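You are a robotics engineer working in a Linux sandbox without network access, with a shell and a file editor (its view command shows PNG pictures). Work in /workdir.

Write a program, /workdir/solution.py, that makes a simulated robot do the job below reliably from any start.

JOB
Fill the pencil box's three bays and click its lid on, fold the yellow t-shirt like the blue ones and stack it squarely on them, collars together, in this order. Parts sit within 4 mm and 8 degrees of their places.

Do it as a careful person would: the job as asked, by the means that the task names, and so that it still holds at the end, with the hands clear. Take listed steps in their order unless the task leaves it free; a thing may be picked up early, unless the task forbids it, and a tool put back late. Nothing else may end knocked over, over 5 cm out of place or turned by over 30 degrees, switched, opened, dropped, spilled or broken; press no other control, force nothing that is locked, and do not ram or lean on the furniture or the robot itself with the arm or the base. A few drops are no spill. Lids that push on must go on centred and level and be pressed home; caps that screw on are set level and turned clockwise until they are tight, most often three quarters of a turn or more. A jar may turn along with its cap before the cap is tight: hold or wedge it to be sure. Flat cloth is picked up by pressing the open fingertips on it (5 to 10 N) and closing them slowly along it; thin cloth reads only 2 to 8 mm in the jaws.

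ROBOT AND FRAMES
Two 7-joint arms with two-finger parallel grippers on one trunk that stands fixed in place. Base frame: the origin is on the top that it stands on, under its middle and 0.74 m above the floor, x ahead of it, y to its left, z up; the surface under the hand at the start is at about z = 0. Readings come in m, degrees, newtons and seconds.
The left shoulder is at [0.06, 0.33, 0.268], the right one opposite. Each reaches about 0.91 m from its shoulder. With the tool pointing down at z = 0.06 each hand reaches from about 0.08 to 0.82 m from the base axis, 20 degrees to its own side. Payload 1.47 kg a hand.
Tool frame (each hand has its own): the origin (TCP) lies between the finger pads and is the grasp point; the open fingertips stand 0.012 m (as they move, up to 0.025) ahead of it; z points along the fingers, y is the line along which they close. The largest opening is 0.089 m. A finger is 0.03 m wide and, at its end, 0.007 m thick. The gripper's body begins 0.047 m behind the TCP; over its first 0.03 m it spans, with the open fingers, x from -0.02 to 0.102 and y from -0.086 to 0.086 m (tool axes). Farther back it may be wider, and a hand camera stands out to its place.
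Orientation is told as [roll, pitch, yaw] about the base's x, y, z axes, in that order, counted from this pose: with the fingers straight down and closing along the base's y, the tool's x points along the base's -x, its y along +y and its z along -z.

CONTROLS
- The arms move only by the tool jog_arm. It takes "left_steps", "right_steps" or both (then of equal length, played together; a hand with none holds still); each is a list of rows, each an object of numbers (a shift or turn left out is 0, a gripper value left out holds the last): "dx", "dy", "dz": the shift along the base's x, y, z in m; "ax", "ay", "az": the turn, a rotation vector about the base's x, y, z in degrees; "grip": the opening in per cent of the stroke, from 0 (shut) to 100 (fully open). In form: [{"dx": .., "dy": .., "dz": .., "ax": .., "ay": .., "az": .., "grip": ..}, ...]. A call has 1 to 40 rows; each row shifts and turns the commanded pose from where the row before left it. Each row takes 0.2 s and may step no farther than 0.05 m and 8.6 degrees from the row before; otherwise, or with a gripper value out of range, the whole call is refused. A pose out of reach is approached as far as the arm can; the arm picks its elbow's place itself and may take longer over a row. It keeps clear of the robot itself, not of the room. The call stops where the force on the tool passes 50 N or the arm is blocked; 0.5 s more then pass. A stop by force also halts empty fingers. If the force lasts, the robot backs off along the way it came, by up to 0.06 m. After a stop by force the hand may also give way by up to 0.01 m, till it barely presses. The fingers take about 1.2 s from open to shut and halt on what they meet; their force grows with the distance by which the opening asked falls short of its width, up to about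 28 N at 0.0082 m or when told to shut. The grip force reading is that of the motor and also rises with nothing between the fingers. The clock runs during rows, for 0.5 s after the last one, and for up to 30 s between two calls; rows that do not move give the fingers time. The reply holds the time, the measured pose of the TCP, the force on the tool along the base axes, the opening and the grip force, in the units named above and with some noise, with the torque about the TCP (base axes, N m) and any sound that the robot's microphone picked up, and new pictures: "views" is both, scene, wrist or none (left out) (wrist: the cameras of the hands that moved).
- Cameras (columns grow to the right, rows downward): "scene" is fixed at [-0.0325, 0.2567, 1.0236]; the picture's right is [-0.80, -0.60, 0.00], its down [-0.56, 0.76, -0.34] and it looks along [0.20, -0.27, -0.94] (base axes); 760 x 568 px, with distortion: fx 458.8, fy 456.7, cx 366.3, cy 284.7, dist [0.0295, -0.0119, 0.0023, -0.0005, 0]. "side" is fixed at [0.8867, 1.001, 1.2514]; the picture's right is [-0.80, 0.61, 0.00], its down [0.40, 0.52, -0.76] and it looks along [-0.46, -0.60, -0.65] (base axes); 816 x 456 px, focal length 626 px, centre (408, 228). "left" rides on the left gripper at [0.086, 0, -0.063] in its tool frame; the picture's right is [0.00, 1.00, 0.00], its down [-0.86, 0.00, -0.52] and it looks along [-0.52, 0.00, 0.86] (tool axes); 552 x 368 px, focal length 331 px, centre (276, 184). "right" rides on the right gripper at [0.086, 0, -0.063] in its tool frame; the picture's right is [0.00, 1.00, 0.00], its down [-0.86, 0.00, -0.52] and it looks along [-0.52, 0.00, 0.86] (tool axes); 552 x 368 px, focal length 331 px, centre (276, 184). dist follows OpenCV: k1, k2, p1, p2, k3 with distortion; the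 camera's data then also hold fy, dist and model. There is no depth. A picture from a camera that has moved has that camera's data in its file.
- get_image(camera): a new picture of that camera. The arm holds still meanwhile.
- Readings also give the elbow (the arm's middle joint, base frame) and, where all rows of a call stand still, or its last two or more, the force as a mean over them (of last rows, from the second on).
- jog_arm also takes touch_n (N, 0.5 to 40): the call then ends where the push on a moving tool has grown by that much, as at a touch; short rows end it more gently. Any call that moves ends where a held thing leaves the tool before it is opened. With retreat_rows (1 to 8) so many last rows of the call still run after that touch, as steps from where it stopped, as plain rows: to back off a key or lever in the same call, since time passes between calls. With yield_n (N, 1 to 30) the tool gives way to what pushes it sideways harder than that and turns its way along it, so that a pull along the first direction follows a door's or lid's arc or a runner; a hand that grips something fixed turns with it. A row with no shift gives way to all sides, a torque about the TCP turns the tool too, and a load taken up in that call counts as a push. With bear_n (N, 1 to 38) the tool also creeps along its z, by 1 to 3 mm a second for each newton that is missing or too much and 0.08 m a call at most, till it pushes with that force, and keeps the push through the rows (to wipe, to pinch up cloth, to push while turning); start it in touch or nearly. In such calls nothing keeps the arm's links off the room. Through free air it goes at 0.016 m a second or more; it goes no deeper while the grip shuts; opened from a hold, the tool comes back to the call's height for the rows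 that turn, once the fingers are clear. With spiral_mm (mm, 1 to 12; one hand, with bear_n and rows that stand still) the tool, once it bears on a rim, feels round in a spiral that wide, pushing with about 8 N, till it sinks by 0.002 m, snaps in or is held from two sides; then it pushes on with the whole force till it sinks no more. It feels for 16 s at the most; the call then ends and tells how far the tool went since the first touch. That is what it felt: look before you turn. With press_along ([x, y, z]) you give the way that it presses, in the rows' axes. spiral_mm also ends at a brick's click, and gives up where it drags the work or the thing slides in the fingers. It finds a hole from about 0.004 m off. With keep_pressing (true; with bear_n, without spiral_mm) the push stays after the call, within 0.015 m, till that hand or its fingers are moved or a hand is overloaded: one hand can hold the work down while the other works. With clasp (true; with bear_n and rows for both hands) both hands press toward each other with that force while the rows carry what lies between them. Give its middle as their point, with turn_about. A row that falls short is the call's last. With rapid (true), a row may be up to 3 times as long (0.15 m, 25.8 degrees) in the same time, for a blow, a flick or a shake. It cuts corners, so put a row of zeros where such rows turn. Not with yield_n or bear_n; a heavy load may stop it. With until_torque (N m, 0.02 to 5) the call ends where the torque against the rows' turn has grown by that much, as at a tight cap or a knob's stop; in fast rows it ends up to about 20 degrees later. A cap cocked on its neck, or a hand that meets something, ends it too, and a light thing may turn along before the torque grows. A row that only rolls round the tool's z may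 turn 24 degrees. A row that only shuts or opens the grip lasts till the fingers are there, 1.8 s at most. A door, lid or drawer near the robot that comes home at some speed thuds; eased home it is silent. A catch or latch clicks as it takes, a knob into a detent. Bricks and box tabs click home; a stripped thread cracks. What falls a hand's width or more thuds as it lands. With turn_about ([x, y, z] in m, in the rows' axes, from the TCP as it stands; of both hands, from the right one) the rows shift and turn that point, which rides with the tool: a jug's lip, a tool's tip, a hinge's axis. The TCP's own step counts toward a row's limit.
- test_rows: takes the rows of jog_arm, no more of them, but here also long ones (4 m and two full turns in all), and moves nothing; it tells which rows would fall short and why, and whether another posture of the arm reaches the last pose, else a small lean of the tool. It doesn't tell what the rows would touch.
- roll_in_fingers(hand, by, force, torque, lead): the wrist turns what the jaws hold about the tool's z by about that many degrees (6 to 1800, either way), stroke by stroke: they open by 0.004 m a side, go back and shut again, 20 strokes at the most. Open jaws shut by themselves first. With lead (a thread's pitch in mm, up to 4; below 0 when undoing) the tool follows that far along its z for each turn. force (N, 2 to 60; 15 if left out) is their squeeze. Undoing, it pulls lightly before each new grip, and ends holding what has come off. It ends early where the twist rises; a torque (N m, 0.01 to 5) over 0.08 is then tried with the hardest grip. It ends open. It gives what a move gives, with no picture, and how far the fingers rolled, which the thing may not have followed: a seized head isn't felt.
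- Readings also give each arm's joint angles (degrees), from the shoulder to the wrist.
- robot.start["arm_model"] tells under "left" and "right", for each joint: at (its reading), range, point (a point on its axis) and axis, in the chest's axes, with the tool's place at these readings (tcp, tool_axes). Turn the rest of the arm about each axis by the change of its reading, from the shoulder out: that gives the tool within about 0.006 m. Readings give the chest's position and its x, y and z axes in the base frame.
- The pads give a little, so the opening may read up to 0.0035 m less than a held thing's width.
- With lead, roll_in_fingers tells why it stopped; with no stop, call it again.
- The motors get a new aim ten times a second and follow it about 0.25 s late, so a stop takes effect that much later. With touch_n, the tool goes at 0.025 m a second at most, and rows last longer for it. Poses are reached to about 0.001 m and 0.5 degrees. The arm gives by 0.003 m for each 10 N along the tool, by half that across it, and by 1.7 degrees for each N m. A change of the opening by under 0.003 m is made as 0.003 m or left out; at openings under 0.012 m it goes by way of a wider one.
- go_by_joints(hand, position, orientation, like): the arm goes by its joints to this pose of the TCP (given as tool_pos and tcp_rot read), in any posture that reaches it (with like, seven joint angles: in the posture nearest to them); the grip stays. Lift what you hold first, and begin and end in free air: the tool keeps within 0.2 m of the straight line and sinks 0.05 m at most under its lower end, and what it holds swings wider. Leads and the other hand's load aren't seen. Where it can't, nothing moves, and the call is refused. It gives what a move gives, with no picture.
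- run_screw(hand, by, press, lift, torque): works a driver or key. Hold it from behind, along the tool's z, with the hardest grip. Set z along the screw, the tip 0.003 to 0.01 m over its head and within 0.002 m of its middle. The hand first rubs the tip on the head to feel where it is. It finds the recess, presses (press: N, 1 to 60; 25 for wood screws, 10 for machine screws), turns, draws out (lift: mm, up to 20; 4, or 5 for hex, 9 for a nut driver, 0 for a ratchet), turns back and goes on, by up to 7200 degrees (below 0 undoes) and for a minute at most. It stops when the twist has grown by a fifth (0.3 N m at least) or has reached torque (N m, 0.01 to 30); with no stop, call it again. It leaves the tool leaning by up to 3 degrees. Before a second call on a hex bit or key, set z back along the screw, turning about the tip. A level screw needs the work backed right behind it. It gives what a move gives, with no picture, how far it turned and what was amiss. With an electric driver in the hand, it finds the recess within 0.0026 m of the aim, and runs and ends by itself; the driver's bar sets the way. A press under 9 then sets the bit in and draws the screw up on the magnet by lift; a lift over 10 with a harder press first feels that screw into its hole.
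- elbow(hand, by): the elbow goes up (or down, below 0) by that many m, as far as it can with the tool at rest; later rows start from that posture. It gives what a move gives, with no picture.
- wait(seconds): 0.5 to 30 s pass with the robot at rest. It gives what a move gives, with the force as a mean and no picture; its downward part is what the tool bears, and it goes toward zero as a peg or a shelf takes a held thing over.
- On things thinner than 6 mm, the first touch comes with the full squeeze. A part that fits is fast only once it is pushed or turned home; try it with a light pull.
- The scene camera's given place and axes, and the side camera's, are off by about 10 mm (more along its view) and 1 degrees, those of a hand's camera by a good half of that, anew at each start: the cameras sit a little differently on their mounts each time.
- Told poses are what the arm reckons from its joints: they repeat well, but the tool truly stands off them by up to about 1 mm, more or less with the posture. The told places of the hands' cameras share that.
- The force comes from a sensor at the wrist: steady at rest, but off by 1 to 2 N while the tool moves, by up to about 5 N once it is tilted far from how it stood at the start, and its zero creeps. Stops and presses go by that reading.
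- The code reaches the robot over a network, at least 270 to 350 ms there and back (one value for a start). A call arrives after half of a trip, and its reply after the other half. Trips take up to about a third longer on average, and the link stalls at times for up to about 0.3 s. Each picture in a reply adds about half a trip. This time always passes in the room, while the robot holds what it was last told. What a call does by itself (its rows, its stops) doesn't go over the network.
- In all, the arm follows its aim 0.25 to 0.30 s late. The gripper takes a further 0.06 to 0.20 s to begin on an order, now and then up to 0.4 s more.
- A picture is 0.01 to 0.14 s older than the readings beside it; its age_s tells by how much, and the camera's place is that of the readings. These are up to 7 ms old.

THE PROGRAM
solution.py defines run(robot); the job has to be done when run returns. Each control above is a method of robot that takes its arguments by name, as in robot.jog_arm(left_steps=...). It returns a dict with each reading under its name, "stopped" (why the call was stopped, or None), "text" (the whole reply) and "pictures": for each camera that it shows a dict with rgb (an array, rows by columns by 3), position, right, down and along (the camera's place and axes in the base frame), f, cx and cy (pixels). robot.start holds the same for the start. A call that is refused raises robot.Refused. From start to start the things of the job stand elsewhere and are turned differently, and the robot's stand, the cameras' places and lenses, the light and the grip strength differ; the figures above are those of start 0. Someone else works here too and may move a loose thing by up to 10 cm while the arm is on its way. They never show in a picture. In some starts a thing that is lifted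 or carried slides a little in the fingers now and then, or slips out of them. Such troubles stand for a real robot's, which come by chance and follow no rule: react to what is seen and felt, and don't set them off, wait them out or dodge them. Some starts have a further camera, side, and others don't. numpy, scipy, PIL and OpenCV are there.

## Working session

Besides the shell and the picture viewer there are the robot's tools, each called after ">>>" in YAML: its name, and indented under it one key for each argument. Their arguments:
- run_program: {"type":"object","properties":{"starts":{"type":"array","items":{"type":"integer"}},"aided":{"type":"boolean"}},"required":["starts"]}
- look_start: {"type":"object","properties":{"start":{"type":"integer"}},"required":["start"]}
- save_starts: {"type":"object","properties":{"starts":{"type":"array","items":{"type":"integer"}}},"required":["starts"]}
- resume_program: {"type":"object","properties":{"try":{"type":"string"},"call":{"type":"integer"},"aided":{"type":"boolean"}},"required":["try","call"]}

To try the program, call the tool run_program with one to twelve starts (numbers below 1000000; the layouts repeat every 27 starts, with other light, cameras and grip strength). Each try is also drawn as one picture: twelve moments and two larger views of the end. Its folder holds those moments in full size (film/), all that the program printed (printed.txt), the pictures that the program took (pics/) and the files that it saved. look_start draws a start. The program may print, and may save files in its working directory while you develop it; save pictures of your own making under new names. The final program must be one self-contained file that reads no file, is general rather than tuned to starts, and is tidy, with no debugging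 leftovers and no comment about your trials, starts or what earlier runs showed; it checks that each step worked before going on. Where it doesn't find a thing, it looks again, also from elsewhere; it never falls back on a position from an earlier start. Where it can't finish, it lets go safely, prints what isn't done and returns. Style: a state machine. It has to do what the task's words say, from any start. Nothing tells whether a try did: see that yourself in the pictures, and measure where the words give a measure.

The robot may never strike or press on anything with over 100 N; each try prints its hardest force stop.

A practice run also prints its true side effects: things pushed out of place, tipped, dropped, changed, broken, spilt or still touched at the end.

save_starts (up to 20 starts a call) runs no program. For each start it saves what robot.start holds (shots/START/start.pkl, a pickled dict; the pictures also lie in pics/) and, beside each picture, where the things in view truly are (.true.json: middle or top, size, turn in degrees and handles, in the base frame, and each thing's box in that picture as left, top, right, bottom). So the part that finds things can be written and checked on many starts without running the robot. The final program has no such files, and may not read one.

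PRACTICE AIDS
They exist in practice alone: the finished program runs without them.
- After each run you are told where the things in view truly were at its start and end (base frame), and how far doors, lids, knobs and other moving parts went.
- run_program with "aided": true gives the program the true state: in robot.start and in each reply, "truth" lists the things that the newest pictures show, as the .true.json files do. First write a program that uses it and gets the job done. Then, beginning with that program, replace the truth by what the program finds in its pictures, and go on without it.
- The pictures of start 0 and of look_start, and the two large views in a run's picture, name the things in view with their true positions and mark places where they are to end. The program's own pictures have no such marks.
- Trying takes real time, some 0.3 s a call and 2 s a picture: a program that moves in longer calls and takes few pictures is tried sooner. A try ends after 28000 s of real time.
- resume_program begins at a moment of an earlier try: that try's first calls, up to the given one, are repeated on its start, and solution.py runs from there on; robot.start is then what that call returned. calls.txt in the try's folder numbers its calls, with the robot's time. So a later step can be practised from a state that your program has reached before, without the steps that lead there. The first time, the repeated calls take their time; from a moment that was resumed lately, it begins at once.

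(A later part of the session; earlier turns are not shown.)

View /workdir/view/a.png

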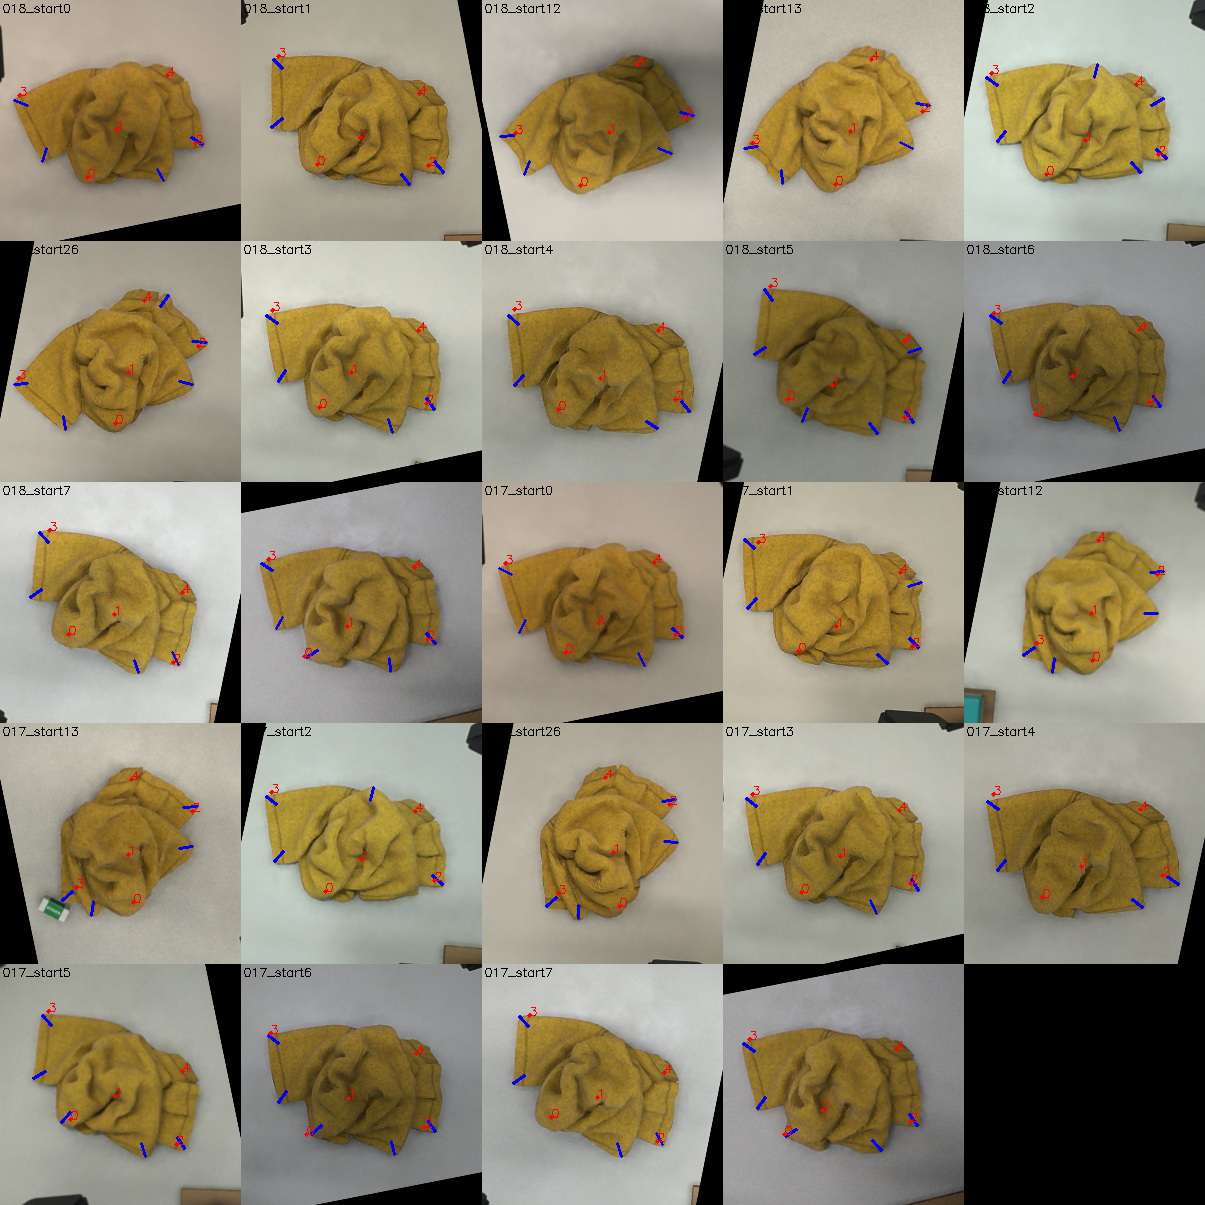

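```bash
cd /workdir && wc -l src/*.py exp/*.py tools/* && cat src/00_head.py src/05_things.py src/10_view.py
```

```text
    100 src/00_head.py
     35 src/05_things.py
    108 src/10_view.py
    483 src/20_arm.py
     54 src/22_look.py
     93 src/25_stroke.py
     62 src/30_room.py
    125 src/32_box.py
     54 src/34_items.py
    271 src/40_desk.py
     70 src/50_shape.py
     38 src/55_folds.py
    198 src/60_laundry.py
     63 exp/c1.py
     45 exp/c2.py
     51 exp/cl.py
     59 exp/dev.py
     21 exp/e1.py
     14 exp/e2.py
     24 exp/e3.py
     48 exp/e4.py
     85 exp/e5.py
     41 exp/e6.py
     31 exp/e7.py
     29 exp/p1.py
      0 tools/__pycache__
      6 tools/calls.py
     31 tools/cam.py
     20 tools/env.py
     30 tools/looks.py
     12 tools/m.py
     41 tools/mock.py
     31 tools/mock2.py
      9 tools/mont.py
     24 tools/nulltest.py
      6 tools/pic.sh
     18 tools/pinch.py
     19 tools/room.py
     21 tools/shots.py
     24 tools/summ.py
   2494 totalwc: tools/__pycache__: Is a directory
```

```bash
cd /workdir && cat src/20_arm.py
```

```text
# ---------------------------------------------------------------- arms

# The robot's own mast, as capsules (from, to, radius).
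MAST = [((0, 0, 0.0), (0, 0, 0.02), 0.056), ((-0.085, 0, 0.09), (0.05, 0, 0.085), 0.036),
        ((0, 0, 0.085), (-0.156, 0, 0.70), 0.02), ((-0.156, 0, 0.70), (-0.156, 0, 0.85), 0.022),
        ((-0.125, 0, 0.79), (-0.125, 0, 0.81), 0.06)]
# The gripper, as balls in its tool frame (x, y, z, radius); the first two are the fingertips.
GRIPPER = [(0, 0.02, 0.0, 0.02), (0, -0.02, 0.0, 0.02), (0, 0.04, -0.045, 0.028), (0, -0.04, -0.045, 0.028),
           (0, 0.055, -0.07, 0.028), (0, -0.055, -0.07, 0.028), (0, 0, -0.09, 0.05), (0, 0, -0.14, 0.05),
           (0.088, 0, -0.07, 0.024), (0.06, 0, -0.1, 0.018), (-0.05, 0, -0.11, 0.032)]
WIDE_OPEN = 0.0888
TUCKED = np.radians([-32, 0, 100, 0, 125])  # the five middle joints of an arm that is drawn in


class Arm:
    """Kinematics of one arm; every method takes a batch of postures (radians)."""

    def __init__(self, model, chest):
        self.rest = np.radians(model["at"])
        self.low, self.high = np.radians(model["range"]).T
        self.points = np.array(model["point"]) + chest
        self.axes = np.array([unit(a) for a in model["axis"]])
        self.skews = np.cross(np.eye(3)[None], self.axes[:, None])
        self.tcp = np.array(model["tcp"]) + chest
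        self.tool = Rotation.from_matrix(np.array(model["tool_axes"]).T).as_matrix()
        self.shoulder = self.points[0]
        self.links, self.centres, self.radii = self._balls()

    def _balls(self):
        shoulder, _, upper, elbow, wrist, _, flange = self.points
        a = self.axes
        knuckle = wrist + a[4] * ((elbow - wrist) @ a[4])
        head = flange + a[6] * ((wrist - flange) @ a[6])
        balls = [(0, shoulder - UP * z, 0.058) for z in (0.07, 0.14, 0.21)] + [(0, shoulder - UP * 0.25, 0.07)]
        balls += [(1, shoulder + a[1] * s, 0.056) for s in (-0.03, 0.03, 0.065, -0.065)]
        balls += [(1, shoulder + (upper - shoulder) * f, r) for f, r in ((0.25, 0.085), (0.5, 0.06), (0.75, 0.058))]
        balls += [(2, elbow + a[3] * s, 0.052) for s in (-0.055, 0, 0.055)]
        balls += [(3, knuckle + (wrist - knuckle) * f, r)
                  for f, r in ((0.12, 0.075), (0.3, 0.055), (0.48, 0.048), (0.66, 0.048), (0.83, 0.05))]
        balls += [(4, wrist + a[5] * s, 0.048) for s in (-0.04, 0.04)]
        balls += [(5, head, 0.05), (5, (head + flange) / 2, 0.048)]
        balls += [(6, self.tcp + self.tool @ b[:3], b[3]) for b in GRIPPER[::-1]]
        return tuple(np.array(column) for column in zip(*balls))

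    def frames(self, q):
        change = (q - self.rest)[..., None, None]
        turns = np.eye(3) + np.sin(change) * self.skews + (1 - np.cos(change)) * (self.skews @ self.skews)
        shifts = self.points - np.einsum("njab,jb->nja", turns, self.points)
        for j in range(1, 7):
            shifts[:, j] = shifts[:, j - 1] + np.einsum("nab,nb->na", turns[:, j - 1], shifts[:, j])
            turns[:, j] = turns[:, j - 1] @ turns[:, j]
        return turns, shifts

    def pose(self, q):
        turns, shifts = self.frames(q)
        return turns[:, 6] @ self.tcp + shifts[:, 6], turns[:, 6] @ self.tool

    def balls(self, q):
        turns, shifts = self.frames(q)
        return np.einsum("nmab,mb->nma", turns[:, self.links], self.centres) + shifts[:, self.links]

    def solve(self, q, pose, rounds):
        """Least-motion steps toward a pose, as the robot takes them. Gives the postures and how far they miss."""
        for remaining in range(rounds, -1, -1):
            turns, shifts = self.frames(q)
            tcp = turns[:, 6] @ self.tcp + shifts[:, 6]
            error = np.hstack([pose[0] - tcp, twist(turns[:, 6] @ self.tool, pose[1]) * 0.3])
            miss = np.linalg.norm(error, axis=1)
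            if not remaining or miss.max() < 2e-4:
                break
            spin = np.einsum("njab,jb->nja", turns, self.axes)
            lever = tcp[:, None] - np.einsum("njab,jb->nja", turns, self.points) - shifts
            jac = np.concatenate([np.cross(spin, lever), spin * 0.3], 2)
            gram = jac.transpose(0, 2, 1) @ jac + 5e-5 * np.eye(6)
            step = (jac @ np.linalg.solve(gram, error[..., None]))[..., 0]
            step /= np.maximum(1, np.abs(step).max(1, keepdims=True) / 0.5)
            q = np.clip(q + step, self.low, self.high)
        return q, miss

    def spare(self, q):
        """Room to the nearest joint limit, or to a fully stretched elbow."""
        return np.minimum(np.minimum(q - self.low, self.high - q).min(-1), q[:, 3] - np.radians(30))

    def slouch(self, q):
        """How far the elbow hangs under the height at which the robot likes to keep it: higher with a raised wrist."""
        turns, shifts = self.frames(q)
        elbow, wrist = ((turns[:, j - 1] @ self.points[j] + shifts[:, j - 1] - self.shoulder)[:, 2] for j in (3, 4))
        return np.maximum(np.interp(wrist, [0.24, 0.3], [0.22, 0.262]) - elbow, 0)

    def postures(self, pose, near, wild=0):
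        """Postures that reach a batch of poses, and which pose each one reaches; wild adds so many random guesses."""
        position, axes = pose
        sense = self.axes[0, 2]
        wrist = position - axes[:, :, 2] * 0.25 - self.shoulder
        aim = sense * np.arctan2(wrist[:, 1], wrist[:, 0])
        side = np.arctan2(axes[:, 1, 0] + axes[:, 0, 1], axes[:, 0, 0] - axes[:, 1, 1])
        stretch = np.linalg.norm(wrist, axis=1)
        guesses = np.tile(near, (12, len(position), 1))
        for guess, swing in zip(guesses, np.radians([0, 20, -20, 50, -50, 90, -90, 130, -130, 165, -165])):
            guess[:] = [0, 0, swing, 0, 0, 1.2, 0]
            guess[:, 0], guess[:, 6] = wrap(aim - swing), wrap(aim - sense * side)
            guess[:, 1], guess[:, 3] = (3 * stretch - 1.4) * np.cos(swing), 3.1 - 2.6 * stretch
        guesses = np.concatenate([guesses, np.random.default_rng(0).uniform(self.low, self.high, (wild, len(position), 7))])
        which = np.tile(np.arange(len(position)), len(guesses))
        q = np.clip(guesses.reshape(-1, 7), self.low + 0.1, self.high - 0.1)
        q, miss = self.solve(q, (position[which], axes[which]), 25 if wild else 12)
        return q[miss < 0.001], which[miss < 0.001]


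class Plan:
    """Poses for one hand, the postures to begin them in, and the postures that the arm passes through."""

    def __init__(self, hand, poses, postures, cost):
        self.hand, self.poses, self.postures, self.cost = hand, poses, postures, cost


class Rig:
    """Moves the two arms along ways that keep them off the room, the mast and each other."""
    GAP = 0.012
    LIMIT_GAP = 0.06
    CEILING = 0.92

    def __init__(self, robot):
        self.robot = robot
        self.now = dict(robot.start)
        chest = np.array(robot.start["chest position"])
        self.arms = {h: Arm(robot.start["arm_model"][h], chest) for h in HANDS}
        self.walls = []  # (inward normal, offset)
        self.heaps = {}  # capsules round things on the table that the arms pass over on their way
        self.cargo = 0.0  # how far a held thing stands out along the tool's x
        self.mountings = {}
        self.random = np.random.default_rng(0)

    # readings

    def call(self, control, **arguments):
        try:
            reply = getattr(self.robot, control)(**arguments)
        except self.robot.Refused as refusal:
            raise Refusal("%s was refused: %s" % (control, refusal)) from None
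        self.now.update(reply)
        return reply

    def joints(self, hand):
        return np.radians(self.now[hand + "_joint angles"])

    def pose(self, hand):
        turn = Rotation.from_euler("xyz", self.now[hand + "_tcp_rot"], degrees=True).as_matrix()
        return np.array(self.now[hand + "_tool_pos"]), turn @ np.diag([-1.0, 1.0, -1.0])

    def width(self, hand):
        return self.now[hand + "_gripper_width"]

    def force(self, hand):
        return np.array(self.now[hand + "_wrist_force"])

    def picture(self, camera):
        return View(self.call("get_image", camera=camera)["pictures"][camera], self.mountings.get(camera, np.zeros(6)))

    # planning

    def posts(self):
        """The mast and the arms' columns, as capsules."""
        return MAST + [(arm.shoulder * [1, 1, 0], arm.shoulder, 0.07) for arm in self.arms.values()]

    def clearance(self, hand, q, other):
        """The smallest gap round each posture, with the other arm in the posture `other` (None: ignore it)."""
        arm = self.arms[hand]
        moving = arm.links > 0
        balls, radii = arm.balls(q)[:, moving], arm.radii[moving]
        gap = np.minimum(balls[..., 2] + 0.015, self.CEILING - balls[..., 2])
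        gap[:, -2:] = 1.0
        for normal, offset in self.walls:
            gap = np.minimum(gap, balls[..., :2] @ normal - offset)
        neighbour = self.arms[other_hand(hand)].shoulder
        for a, b, radius in MAST + [(neighbour * [1, 1, 0], neighbour, 0.06), (neighbour, neighbour + UP * 0.04, 0.1)]:
            gap = np.minimum(gap, segment_distance(balls, a, b) - radius)
        outer = arm.links[moving] > 3
        own = segment_distance(balls[:, outer], arm.shoulder * [1, 1, 0], arm.shoulder) - 0.07
        gap[:, outer] = np.minimum(gap[:, outer], own)
        gap = (gap - radii).min(1)
        if self.cargo:
            tcp, axes = arm.pose(q)
            ends = tcp + axes[..., 2] * 0.02 + np.multiply.outer([self.cargo, -self.cargo], axes[..., 0])
            gap = np.min([gap] + [segment_distance(ends, a, b).min(0) - r + self.GAP for a, b, r in self.posts()], 0)
        return gap if other is None else np.minimum(gap, self.gap_between_arms(hand, q, other))

    def gap_between_arms(self, hand, q, other):
        arm, neighbour = self.arms[hand], self.arms[other_hand(hand)]
        ours, theirs = arm.balls(q), neighbour.balls(other[None])[0]
        apart = (ours ** 2).sum(-1)[..., None] + (theirs ** 2).sum(-1) - 2 * ours @ theirs.T
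        return (np.sqrt(np.maximum(apart, 0)) - neighbour.radii - arm.radii[:, None]).min((1, 2))

    def risk(self, hand, q, other):
        """A cost for postures near obstacles or joint limits; infinite where they are too near."""
        gap, spare = self.clearance(hand, q, other), self.arms[hand].spare(q)
        cost = 2000 * np.maximum(0.04 - gap, 0) ** 2 + 10 * np.maximum(0.25 - spare, 0) ** 2
        return np.where((gap < self.GAP) | (spare < self.LIMIT_GAP), np.inf, cost)

    def rehearse(self, hand, q, start, end, others):
        """Follow a batch of straight moves. Gives the last postures and the highest risk on the way."""
        arm = self.arms[hand]
        count = steps_between(start, end, 0.04, 0.3)
        q, worst = q.copy(), np.zeros(len(q))
        for k, pose in enumerate(between(start, end, count), 1):
            live = np.isfinite(worst)
            if not live.any():
                break
            after, miss = arm.solve(q[live], (pose[0][live], pose[1][live]), 3)
            other = None if others[0] is None else others[0] + (others[1] - others[0]) * k / count
            risk = self.risk(hand, after, other)
            risk[(miss > 0.0015) | (np.abs(after - q[live]).max(1) > 0.7)] = np.inf
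            worst[live], q[live] = np.maximum(worst[live], risk), after
        return q, worst

    def plan(self, hand, first, stages=(), others=None, width=10, wild=0):
        """Beam search through choices of poses.

        first is (positions, axes, costs, tags); each stage maps a pose and its tag to further choices of that form.
        others holds the other arm's posture for each pose. Gives None if no chain of choices can be followed."""
        others = others or [None] * (len(stages) + 1)
        q, which = self.arms[hand].postures(first[:2], self.joints(hand), wild)
        if not len(q):
            return None
        cost = (first[2][which] + self.risk(hand, q, others[0]) + 0.15 * np.abs(q[:, 4])
                + 0.04 * np.linalg.norm(q - self.joints(hand), axis=1) + 25 * self.arms[hand].slouch(q))
        beam = [(cost[k], [(first[0][which[k]], first[1][which[k]])], [q[k]], first[3][which[k]])
                for k in varied_best(cost, q, 3 * width)]
        for index, stage in enumerate(stages):
            if not beam:
                break
            choices = [stage(poses[-1], tag) for _, poses, _, tag in beam]
            parent = np.repeat(np.arange(len(beam)), [len(c[0]) for c in choices])
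            positions, axes, cost, tags = (np.concatenate(column) for column in zip(*choices))
            start = tuple(np.array([entry[1][-1][k] for entry in beam])[parent] for k in (0, 1))
            q, risk = self.rehearse(hand, np.array([entry[2][-1] for entry in beam])[parent], start,
                                    (positions, axes), others[index:index + 2])
            cost = cost + risk + np.array([entry[0] for entry in beam])[parent]
            beam = [(cost[k], beam[parent[k]][1] + [(positions[k], axes[k])], beam[parent[k]][2] + [q[k]], tags[k])
                    for k in varied_best(cost, q, width if len(cost) > len(beam) else len(beam))]
        return Plan(hand, beam[0][1], beam[0][2], beam[0][0]) if beam else None

    def headroom(self, hand, q, floor):
        """How far the moving parts stay over the floor height and off the heaps on the table."""
        arm = self.arms[hand]
        balls, radii = arm.balls(q)[:, arm.links > 1], arm.radii[arm.links > 1]
        gap = balls[..., 2] - floor
        for a, b, radius in self.heaps.values():
            gap = np.minimum(gap, segment_distance(balls, a, b) - radius)
        return (gap - radii).min(1)

    def gaps(self, hand, q, floor):
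        other = self.joints(other_hand(hand))
        return np.array([self.clearance(hand, q, other).min(), self.headroom(hand, q, floor).min()])

    def open_way(self, hand, a, b, floor, gap):
        return (self.gaps(hand, np.linspace(a, b, int(np.abs(b - a).max() / 0.04) + 2), floor) > gap).all()

    def joint_route(self, hand, goal, floor):
        """Postures to pass through on the way to the goal: straight if possible, else by two random trees."""
        arm, start = self.arms[hand], self.joints(hand)
        if self.gaps(hand, goal[None], floor)[0] < self.GAP / 2:
            raise Refusal("the other arm is in the way of the %s one" % hand)
        gap = np.minimum([0.03, 0.01], self.gaps(hand, np.array([start, goal]), floor)) - 0.004
        if self.open_way(hand, start, goal, floor, gap):
            return [goal]
        trees = [([start], [-1]), ([goal], [-1])]
        for attempt in range(3000):
            slouch = arm.slouch(np.array([start, goal])).max() * (attempt > 500)
            aim = start + (goal - start) * self.random.random(7) + self.random.normal(0, 0.3 + attempt / 2000, 7)
            if attempt % 4 < 2:
                aim[1:6] = self.random.normal(TUCKED, 0.06)
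            aim = np.clip(aim, arm.low + 0.1, arm.high - 0.1)
            for side in (attempt % 2, 1 - attempt % 2):
                nodes, parents = trees[side]
                nearest = int(np.argmin(np.linalg.norm((np.array(nodes) - aim)[:, :6], axis=1)))
                if side == attempt % 2:
                    aim = nodes[nearest] + (aim - nodes[nearest]) / max(1, np.linalg.norm(aim - nodes[nearest]) / 0.8)
                if arm.slouch(aim[None])[0] > slouch or not self.open_way(hand, nodes[nearest], aim, floor, gap):
                    break
                nodes.append(aim)
                parents.append(nearest)
            else:
                return self.shorten(hand, branch(*trees[0])[::-1] + branch(*trees[1])[1:], floor, gap)
        raise Refusal("no free way for the %s arm" % hand)

    def shorten(self, hand, route, floor, gap):
        kept = [0]
        while kept[-1] < len(route) - 1:
            kept.append(next(k for k in range(len(route) - 1, kept[-1], -1)
                             if k == kept[-1] + 1 or self.open_way(hand, route[kept[-1]], route[k], floor, gap)))
        return [route[k] for k in kept[1:]]

    # moving

    def glide(self, hand, goal, floor):
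        """Follow the tool's track of a straight joint move in rows, if that is clear and ends near the goal posture."""
        arm, start = self.arms[hand], self.joints(hand)
        line = np.linspace(start, goal, int(np.abs(goal - start).max() / 0.1) + 2)
        poses, postures = list(zip(*arm.pose(line[1:]))), [start]
        for pose in poses:
            q, miss = arm.solve(postures[-1][None], pose, 4)
            if miss[0] > 0.002 or abs(q[0, 5]) < 0.15:
                return False
            postures.append(q[0])
        needed = np.minimum([0.03, 0.01], self.gaps(hand, line, floor)) - 0.005
        if np.abs(postures[-1] - goal).max() > 0.2 or (self.gaps(hand, np.array(postures), floor) < needed).any():
            return False
        unhindered(self.follow(hand, poses))
        return True

    def swing(self, hand, goal):
        """Go straight in joint space to the goal, or as far toward it as the robot accepts. Gives the posture aimed at."""
        arm, start = self.arms[hand], self.joints(hand)
        track, axes = arm.pose(np.linspace(start, goal, 12))
        if (segment_distance(track, track[0], track[-1]).max() < 0.17
                and track[:, 2].min() > min(track[0, 2], track[-1, 2]) - 0.04):
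            angles = Rotation.from_matrix(axes[-1] @ np.diag([-1.0, 1.0, -1.0])).as_euler("xyz", degrees=True)
            try:
                unhindered(self.call("go_by_joints", hand=hand, position=track[-1].tolist(),
                                     orientation=angles.tolist(), like=np.degrees(goal).tolist()))
                return goal
            except Refusal:
                if np.abs(goal - start).max() < 0.5:
                    unhindered(self.follow(hand, [(track[k], axes[k]) for k in (5, 11)]))
                    return goal
        return self.swing(hand, (start + goal) / 2)

    def can_follow(self, plan):
        """Whether the arm stands at the beginning of a plan in a posture that leads through it."""
        q = self.joints(plan.hand)[None]
        off = np.abs(q - plan.postures[0]).max()
        if off < 0.22:
            return True
        if np.linalg.norm(self.arms[plan.hand].pose(plan.postures[0][None])[0] - self.pose(plan.hand)[0]) > 0.015:
            return False
        for start, end in zip(plan.poses, plan.poses[1:]):
            q, risk = self.rehearse(plan.hand, q, *[(p[None], a[None]) for p, a in (start, end)], [None, None])
            if not np.isfinite(risk[0]):
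                return False
        return True

    def travel(self, plan, floor=0.06):
        """Bring the hand through free air to the beginning of a plan."""
        hand, route = plan.hand, []
        for _ in range(14):
            route = route or self.joint_route(hand, plan.postures[0], floor)
            aim = route[0]
            if not (self.arms[hand].slouch(aim[None])[0] > 0 and self.glide(hand, aim, floor)):
                aim = self.swing(hand, aim)
            if aim is route[0]:
                route.pop(0)
            if not route and self.can_follow(plan):
                return
            if np.abs(self.joints(hand) - aim).max() > 0.22:
                route = []
        raise Setback("the %s arm did not come into its posture" % hand)

    def stand_clear(self, hand, postures, sight=None):
        """If need be, take an arm away from these postures of the other arm, and out of a cone of sight.

        sight is (eye, target, radius at the target)."""
        arm = self.arms[hand]

        def room(q):
            gap = np.min([self.gap_between_arms(hand, q, posture) for posture in postures], 0)
            if sight is not None:
                eye, target, radius = sight
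                balls = arm.balls(q)[:, arm.links > 1]
                spread = radius * np.clip((eye[2] - balls[..., 2]) / eye[2], 0, 1)
                gap = np.minimum(gap, (segment_distance(balls, eye, target) - spread).min(1))
            return gap

        if room(self.joints(hand)[None])[0] > 0.05:
            return
        bearing, distance, height = (g.ravel() for g in np.meshgrid(np.radians(np.arange(0, 360, 20)),
                                                                    [0.22, 0.33, 0.45], [0.2, 0.35]))
        now = self.pose(hand)
        sides = bearing + angle_of(now[1][:, 0]) - angle_of(now[0] - arm.shoulder)
        spots = at_height(arm.shoulder[:2] + (heading(bearing) * distance).T, height)
        q, _ = arm.postures((spots, tool_axes(sides, np.zeros((len(sides), 2)))), self.joints(hand))
        cost = (self.risk(hand, q, self.joints(other_hand(hand))) + 100 * np.maximum(0.08 - room(q), 0)
                + 100 * np.maximum(-self.headroom(hand, q, 0.1), 0) + np.linalg.norm(q - self.joints(hand), axis=1)
                + 30 * arm.slouch(q))
        self.travel(Plan(hand, [], [q[np.argmin(cost)]], 0))

    def take_up(self, plans):
        """Bring one or both hands to the beginning of their plans; the hand that has to go nearer to the mast goes first."""
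        if len(plans) == 1:
            self.stand_clear(other_hand(plans[0].hand), plans[0].postures)
            return self.travel(plans[0])
        first, second = sorted(plans, key=lambda plan: np.linalg.norm(plan.poses[0][0]))
        for last_try in (False, True):
            try:
                way = np.linspace(self.joints(first.hand), first.postures[0], 6)
                self.stand_clear(second.hand, way[2:] if last_try else way[-1:])
                self.travel(first)
                return self.travel(second)
            except Refusal:
                if last_try:
                    raise
                first, second = second, first

    def rows(self, ways, step=0.045, starts=None):
        """Rows that take one or both hands through their poses in step with each other."""
        rows = {hand: [] for hand in ways}
        last = dict(starts or {hand: self.pose(hand) for hand in ways})
        for ends in zip(*ways.values()):
            count = max(steps_between(last[hand], end, step, np.radians(8.4)) for hand, end in zip(ways, ends))
            for hand, end in zip(ways, ends):
                row = np.r_[end[0] - last[hand][0], np.degrees(twist(last[hand][1], end[1]))] / count
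                rows[hand] += [dict(zip(("dx", "dy", "dz", "ax", "ay", "az"), row.tolist())) for _ in range(count)]
                last[hand] = end
        return rows

    def jog(self, rows, most=40, **options):
        count = len(next(iter(rows.values())))
        for part in np.array_split(np.arange(count), np.ceil(count / most)):
            reply = self.call("jog_arm", **{h + "_steps": r[part[0]:part[-1] + 1] for h, r in rows.items()}, **options)
            if reply["stopped"]:
                break
        return reply

    def follow(self, hand, poses, step=0.045, opening=None, **options):
        rows = self.rows({hand: poses}, step)
        if opening is not None:
            rows[hand][0].update(grip_row(opening))
        return self.jog(rows, **options)

    def shift(self, hand, offset, step=0.045, **options):
        position, axes = self.pose(hand)
        return self.follow(hand, [(position + offset, axes)], step, **options)

    def settle_on(self, hand, pose):
        """Go to a pose and take out what is left of the error."""
        for _ in range(3):
            unhindered(self.follow(hand, [pose]))
            position, axes = self.pose(hand)
            miss = np.linalg.norm(position - pose[0]) + 0.06 * np.linalg.norm(twist(axes, pose[1]))
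            if miss < 0.0004:
                break
        if miss > 0.003:
            raise Setback("the %s hand does not reach its place" % hand)

    def grip(self, hand, opening):
        if abs(self.width(hand) - opening) > 0.003:
            self.jog({hand: [grip_row(opening)]})


def other_hand(hand):
    return HANDS[1 - HANDS.index(hand)]


def grip_row(opening):
    return {"grip": float(np.clip(opening / WIDE_OPEN * 100, 0, 100))}


def unhindered(reply):
    if reply["stopped"]:
        raise Setback(reply["stopped"])
    return reply


def varied_best(cost, q, count):
    """Indices of the cheapest postures, leaving out near copies of cheaper ones."""
    kept = []
    for k in np.argsort(cost):
        if len(kept) == count or not np.isfinite(cost[k]):
            break
        if not kept or np.abs(q[kept] - q[k]).max(1).min() > 0.2 + 0.02 * len(kept):
            kept.append(k)
    return kept


def branch(nodes, parents):
    """The postures from the newest node of a tree back to its root."""
    route, index = [], len(nodes) - 1
    while index >= 0:
        route.append(nodes[index])
        index = parents[index]
    return route
```

```bash
cd /workdir && cat src/22_look.py src/25_stroke.py src/50_shape.py src/55_folds.py
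```

```text
# ---------------------------------------------------------------- looking

def ring(middle, radius, z=0.0):
    return at_height(middle + heading(np.radians(np.arange(0, 360, 45))).T * radius, z)


def hidden_share(eyes, points, posts):
    """For each eye, the share of the points that the mast or an arm's column hides."""
    steps = np.linspace(0.02, 0.9, 24)[:, None, None, None]
    probes = points[None] + (eyes[:, None] - points[None]) * steps
    return np.any([(segment_distance(probes, a, b) < radius).any(0) for a, b, radius in posts], 0).mean(1)


def plan_look(rig, hand, points, distance, slant=(0.0, 0.0), side=None):
    """A pose from which the hand's camera sees the points, near the wished distance, slant and camera side."""
    middle = (points.min(0) + points.max(0)) / 2
    offsets = np.array([[0.0, 0.0]] + [heading(a) * size for size in (0.18, 0.4) for a in np.radians(np.arange(0, 360, 45))])
    ways = at_height(offsets + slant, 1.0)
    ways /= np.linalg.norm(ways, axis=1, keepdims=True)
    way_cost = 4 * (offsets ** 2).sum(1) + 10 * hidden_share(middle + ways * distance, points, rig.posts())
    way, scale, roll = (g.ravel() for g in np.meshgrid(np.arange(len(ways)), [1.0, 1.12, 0.9], np.radians(np.arange(0, 360, 30))))
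    roll = roll + (side or 0.0)
    eyes = middle + ways[way] * distance * scale[:, None]
    axes = tool_axes(roll, -ways[way, :2]) @ turn3([0, np.radians(27), 0])
    local = np.einsum("nab,nka->nkb", axes @ CAMERA_AXES, points[None] - eyes[:, None])
    margin = picture_margin(local[..., :2] / local[..., 2:] * 331 + [276, 184])
    cost = way_cost[way] + 2 * np.abs(scale - 1) + np.maximum(12 - margin, 0).max(1) / 12
    if side is not None:
        cost += np.abs(wrap(roll - side))
    best = None
    for batch in np.split(np.argsort(cost), [40, 140, 320]):
        plan = rig.plan(hand, (eyes[batch] - axes[batch] @ CAMERA_PLACE, axes[batch], cost[batch], roll[batch]))
        best = plan if plan and not (best and best.cost < plan.cost) else best
        if best and best.cost < cost[batch[-1]] + 1.0:
            break
    return best


def look(rig, points, distance, hands=HANDS, **wishes):
    """Take a picture of the points with the hand that sees them best."""
    points = np.asarray(points, float)
    plans = [plan for plan in (plan_look(rig, hand, points, distance, **wishes) for hand in hands) if plan]
    if not plans:
        raise Refusal("no hand can look there")
    plan = min(plans, key=lambda p: p.cost)
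    position, axes = plan.poses[0]
    middle = (points.min(0) + points.max(0)) / 2
    sight = position + axes @ CAMERA_PLACE, middle, np.linalg.norm(points - middle, axis=1).max() + 0.03
    rig.stand_clear(other_hand(plan.hand), plan.postures, sight)
    rig.travel(plan)
    rig.jog({plan.hand: [grip_row(WIDE_OPEN)]})
    return rig.picture(plan.hand)


# ---------------------------------------------------------------- ways for a hand that works on cloth

TIP = 0.024  # how far nearly shut fingertips stand ahead of the TCP
UPRIGHT = np.zeros(2)


def tip_pose(point, side, lean):
    """The pose that puts the lowest corner of the fingertips on a point."""
    axes = tool_axes(side, lean)
    corner = -0.013 * np.clip(axes[..., 2, 0] / 0.2, -1, 1)[..., None] * axes[..., 0]
    return point - axes[..., 2] * TIP - corner, axes


def tip_height(pose):
    position, axes = pose
    return position[2] + axes[2, 2] * (TIP + 0.001) - 0.014 * abs(axes[2, 0])


def shifted(offset):
    return lambda pose, tag: ((pose[0] + offset)[None], pose[1][None], np.zeros(1), tag[None])


def withdrawn(pose, tag):
    """A stage that draws the fingers out of the cloth, backward and up."""
    return shifted(UP * 0.045 - pose[1][:, 2] * 0.03)(pose, tag)


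def carried(point, turn, wish, shoulder):
    """A stage that takes the fingertips to a point, turned since the pinch, leaning as wished or as reach demands.

    With no wish, both fingertips stay level."""
    outward = angle_of(point - shoulder)
    spread = [heading(outward + a) * np.radians(size) for size, angles in
              ((0, [0]), (18, np.arange(6) * 1.047), (33, np.arange(8) * 0.785), (47, [0, 0.6, -0.6, 1.3, -1.3]),
               (62, [0, 0.5, -0.5]), (78, [0, 0.35, -0.35])) for a in angles]

    def stage(pose, tag):
        if wish is None:
            change = np.radians([0, 12, -12, 24, -24, 36, -36])
            tilts = np.clip(tag[1:] @ heading(tag[0]) + change, -0.85, 0.85)
            leans, cost = np.outer(tilts, heading(tag[0] + turn)), np.abs(change)
        else:
            leans = np.array(spread + [wish, tag[1:], (wish + tag[1:]) / 2])
            cost = ((leans - wish) ** 2).sum(1) * 0.6 + ((leans - tag[1:]) ** 2).sum(1) * 0.4
        near = np.linalg.norm(leans - tag[1:], axis=1) < 1.0
        sides = np.full(near.sum(), tag[0])
        return (*tip_pose(point, sides + turn, leans[near]), cost[near], np.column_stack([sides, leans[near]]))
    return stage


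class Stroke:
    """Take hold of cloth at a point, with the fingers' flats along the angle ridge, and carry it through waypoints.

    A waypoint is (point, height, turn since the pinch, wished lean). slack is how far the fingers may be turned from
    the ridge; lean is wished all the way, on top of the waypoints' own. The poses of a plan are: over the cloth,
    on it, just lifted, one for each waypoint, and withdrawn."""

    def __init__(self, point, ridge, waypoints, slack=0.3, lean=UPRIGHT, height=0.0, hover=0.07):
        self.point, self.ridge, self.waypoints = point, ridge, waypoints
        self.slack, self.lean, self.height, self.hover = slack, lean, height, hover

    def plan(self, rig, hand, count, others=None, **effort):
        """The hand rests at its last waypoint till count of them are over."""
        turns = np.linspace(-1, 1, 3 + 2 * int(self.slack / 0.45)) if self.slack else [0.0]
        turn, flip, tilt = (g.ravel() for g in np.meshgrid(turns, [0, np.pi], np.radians(np.arange(-48, 49, 12))))
        sides = self.ridge + turn * self.slack + flip
        leans = (heading(sides) * tilt).T
        cost = (0.3 + self.slack) * turn ** 2 + 3.0 * ((leans - self.lean) ** 2).sum(1)
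        first = (*tip_pose(at_height(self.point, self.height + self.hover), sides, leans), cost, np.column_stack([sides, leans]))
        stages = [shifted(-UP * self.hover), shifted(UP * 0.012)]
        stages += [carried(at_height(point, height), turn, None if wish is None else wish + self.lean, rig.arms[hand].shoulder)
                   for point, height, turn, wish in self.waypoints]
        stages += [shifted(0 * UP)] * (count - len(self.waypoints))
        return rig.plan(hand, first, stages + [withdrawn], others, **effort)


def plan_strokes(rig, strokes, hands=HANDS):
    """Plans for one stroke, or for two that are made together; the cheapest way to share them out is taken."""
    count = max(len(stroke.waypoints) for stroke in strokes)
    for effort in ({"width": 6}, {"width": 24, "wild": 10}):
        alone = {(k, hand): stroke.plan(rig, hand, count, **effort) for k, stroke in enumerate(strokes) for hand in hands}
        options = []
        for (k, hand), lead in alone.items():
            if lead and len(strokes) == 1:
                options.append([lead])
            elif lead and alone[1 - k, other_hand(hand)]:
                options.append([lead, strokes[1 - k].plan(rig, other_hand(hand), count, lead.postures, **effort)][::1 - 2 * k])
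        options = [plans for plans in options if all(plans)]
        if options:
            return min(options, key=lambda plans: sum(plan.cost for plan in plans))
    raise Refusal("the hands cannot reach the shirt as it lies")


# ---------------------------------------------------------------- seeing the shirts

# Half of the yellow shirt lying flat: x runs from the middle of the hem to the collar, y to the side.
HEM, ARMPIT, CUFF_LOW, CUFF, SHOULDER, COLLAR, NAPE = HALF_SHIRT = np.array(
    [(0, 0.157), (0.255, 0.157), (0.243, 0.198), (0.322, 0.254), (0.392, 0.135), (0.437, 0.052), (0.424, 0)])
SHIRT = np.vstack([HALF_SHIRT * [1, -1], HALF_SHIRT[-2::-1]])
PILE_SIZE, PILE_HEIGHT = np.array([0.229, 0.189]), 0.048


class Shape:
    """The outline of the yellow shirt on a level plane, as one picture shows it."""
    STEP = 0.0015

    def __init__(self, view, near, z=0.004):
        grid = grid_points(Place(near, 0), 0.42, self.STEP)
        mask = (view.sample(view.mask("shirt"), at_height(grid, z)) > 0.5).astype(np.uint8)
        mask = cv2.morphologyEx(cv2.morphologyEx(mask, cv2.MORPH_OPEN, disc(2)), cv2.MORPH_CLOSE, disc(3))
        outlines = cv2.findContours(mask, cv2.RETR_EXTERNAL, cv2.CHAIN_APPROX_NONE)[0]
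        outline = max(outlines, key=cv2.contourArea, default=None)
        if outline is None or cv2.contourArea(outline) * self.STEP ** 2 < 0.012:
            raise Setback("the yellow shirt is not in view")
        self.view, self.origin = view, grid[0, 0]
        self.mask = cv2.drawContours(0 * mask, [outline], 0, 1, -1)
        self.points = grid[self.mask > 0]
        self.edge = self.origin + outline[:, 0] * self.STEP
        self.middle, self.area = self.points.mean(0), len(self.points) * self.STEP ** 2

    def covers(self, points):
        cells = np.clip(np.round((points - self.origin) / self.STEP).astype(int), 0, len(self.mask) - 1)
        return self.mask[cells[..., 1], cells[..., 0]] > 0

    def tip(self, frame, direction, near=(0, 0), within=np.inf):
        """The farthest point of the outline along a direction, among those near a point; all in a frame."""
        edge = frame.into(self.edge)
        return edge[np.argmax(edge @ direction - 100 * np.maximum(np.linalg.norm(edge - near, axis=1) - within, 0))]

    def body(self, frame):
        """The frame of the spread shirt, from its sides and hem, starting at a rough one."""
        left, right = (frame.out(self.tip(frame, (-1, side * 0.6))) for side in (1, -1))
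        frame = Place((left + right) / 2, angle_of(left - right) - np.pi / 2)
        for _ in range(2):
            x, y = frame.into(self.edge).T
            sides = [(x > 0.04) & (x < 0.2) & (np.abs(side * y - HEM[1]) < 0.04) for side in (1, -1)]
            hem = (np.abs(x) < 0.06) & (np.abs(y) < 0.11)
            if min(part.sum() for part in (*sides, hem)) < 40:
                break
            slope, offset = np.mean([np.polyfit(x[side], y[side], 1) for side in sides], 0)
            frame = Place(frame.out((np.median(x[hem]), offset)), frame.angle + np.arctan(slope))
        return frame

    def corners(self, radius=0.022):
        """The outline's sharp points, each as a place that is headed into the cloth."""
        rim = heading(np.radians(np.arange(0, 360, 4))).T
        inside = np.mean([self.covers(self.edge[:, None] + rim * radius * f) for f in (0.5, 0.75, 1)], 0)
        share = ndimage.gaussian_filter1d(inside.mean(1), 1, mode="wrap")
        sharp = (share == ndimage.minimum_filter1d(share, 21, mode="wrap")) & (share < 0.38)
        return [Place(point, angle_of(weights @ rim)) for point, weights in zip(self.edge[sharp], inside[sharp])]


def find_pile(view, near, within):
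    """The pile of blue shirts, headed toward its collars: the end whose corners slope away. None if it doesn't show whole."""
    for points in view.blobs("blue", PILE_HEIGHT - 0.006, near, within, 0.0015, 0.02)[:1]:
        place, size = rectangle(points, 0.3)
        if np.abs(size - PILE_SIZE).max() < 0.025:
            x, y = place.into(points).T
            in_corner = (np.abs(x) > size[0] / 2 - 0.025) & (np.abs(y) > size[1] / 2 - 0.03)
            return Place(place.xy, place.angle + np.pi * (x[in_corner].sum() > 0))
    return None


# ---------------------------------------------------------------- the strokes that fold a shirt

PACKET = np.array([0.218, 0.182])  # the size that the shirt is folded to
SPAN = 0.225


def spreading(cuff, side, bed):
    """Lift a cuff's corner till the shirt hangs free, then lay the shirt down on the bed, hem first."""
    inward = bed.angle - side * np.pi / 2
    turn, start = wrap(inward - cuff.angle), cuff.out((0.019, 0))
    track = [(bed.out((x, side * (SPAN - 0.015 * (z > 0.4)))), z, turn, UPRIGHT) for x, z in ((0.035, 0.41), (0.06, 0.32), (0.18, 0.17), (0.305, 0.012))]
    return Stroke(start, cuff.angle + np.pi / 2, [((2 * start + track[0][0]) / 3, 0.28, turn / 2, UPRIGHT)] + track, 0.5, hover=0.12)


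def arch(frame, start, end, rise, lean, last_height):
    """Waypoints that swing a point of the cloth over a fold line; the fingers come to point back at the fold."""
    start, end = frame.out([start, end])
    half = np.linalg.norm(start - end) / 2
    return [(start + (end - start) * f, 0.012 + (last_height - 0.012) * f + half * rise * h, 0.0, unit(start - end) * lean * f)
            for f, h in ((0.2, 0.65), (0.5, 1.0), (0.8, 0.6), (1.0, 0.0))]


def side_fold(frame, points, line):
    return [Stroke(frame.out((x, y)), frame.angle, arch(frame, (x, y), (x, 2 * line + np.sign(line) * 0.012 - y), 0.75, 0.7, 0.012), 0.8)
            for x, y in points]


def half_fold(frame, points):
    return [Stroke(frame.out((x, y)), frame.angle + np.pi / 2, arch(frame, (x, y), (2 * PACKET[0] + 0.01 - x, y), 0.6, 0.6, 0.02),
                   lean=heading(frame.angle - np.sign(y) * np.pi / 2) * 0.35) for x, y in points]


def rubbing(frame, track, ridge, slack=0.0, lean=0.0):
    """Rub the open fingertips along a track on the table."""
    return Stroke(frame.out(track[0]), frame.angle + ridge, [(frame.out(point), 0.0, 0.0, None) for point in track[1:]], slack,
                  heading(frame.angle + ridge) * lean, hover=0.06)
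```

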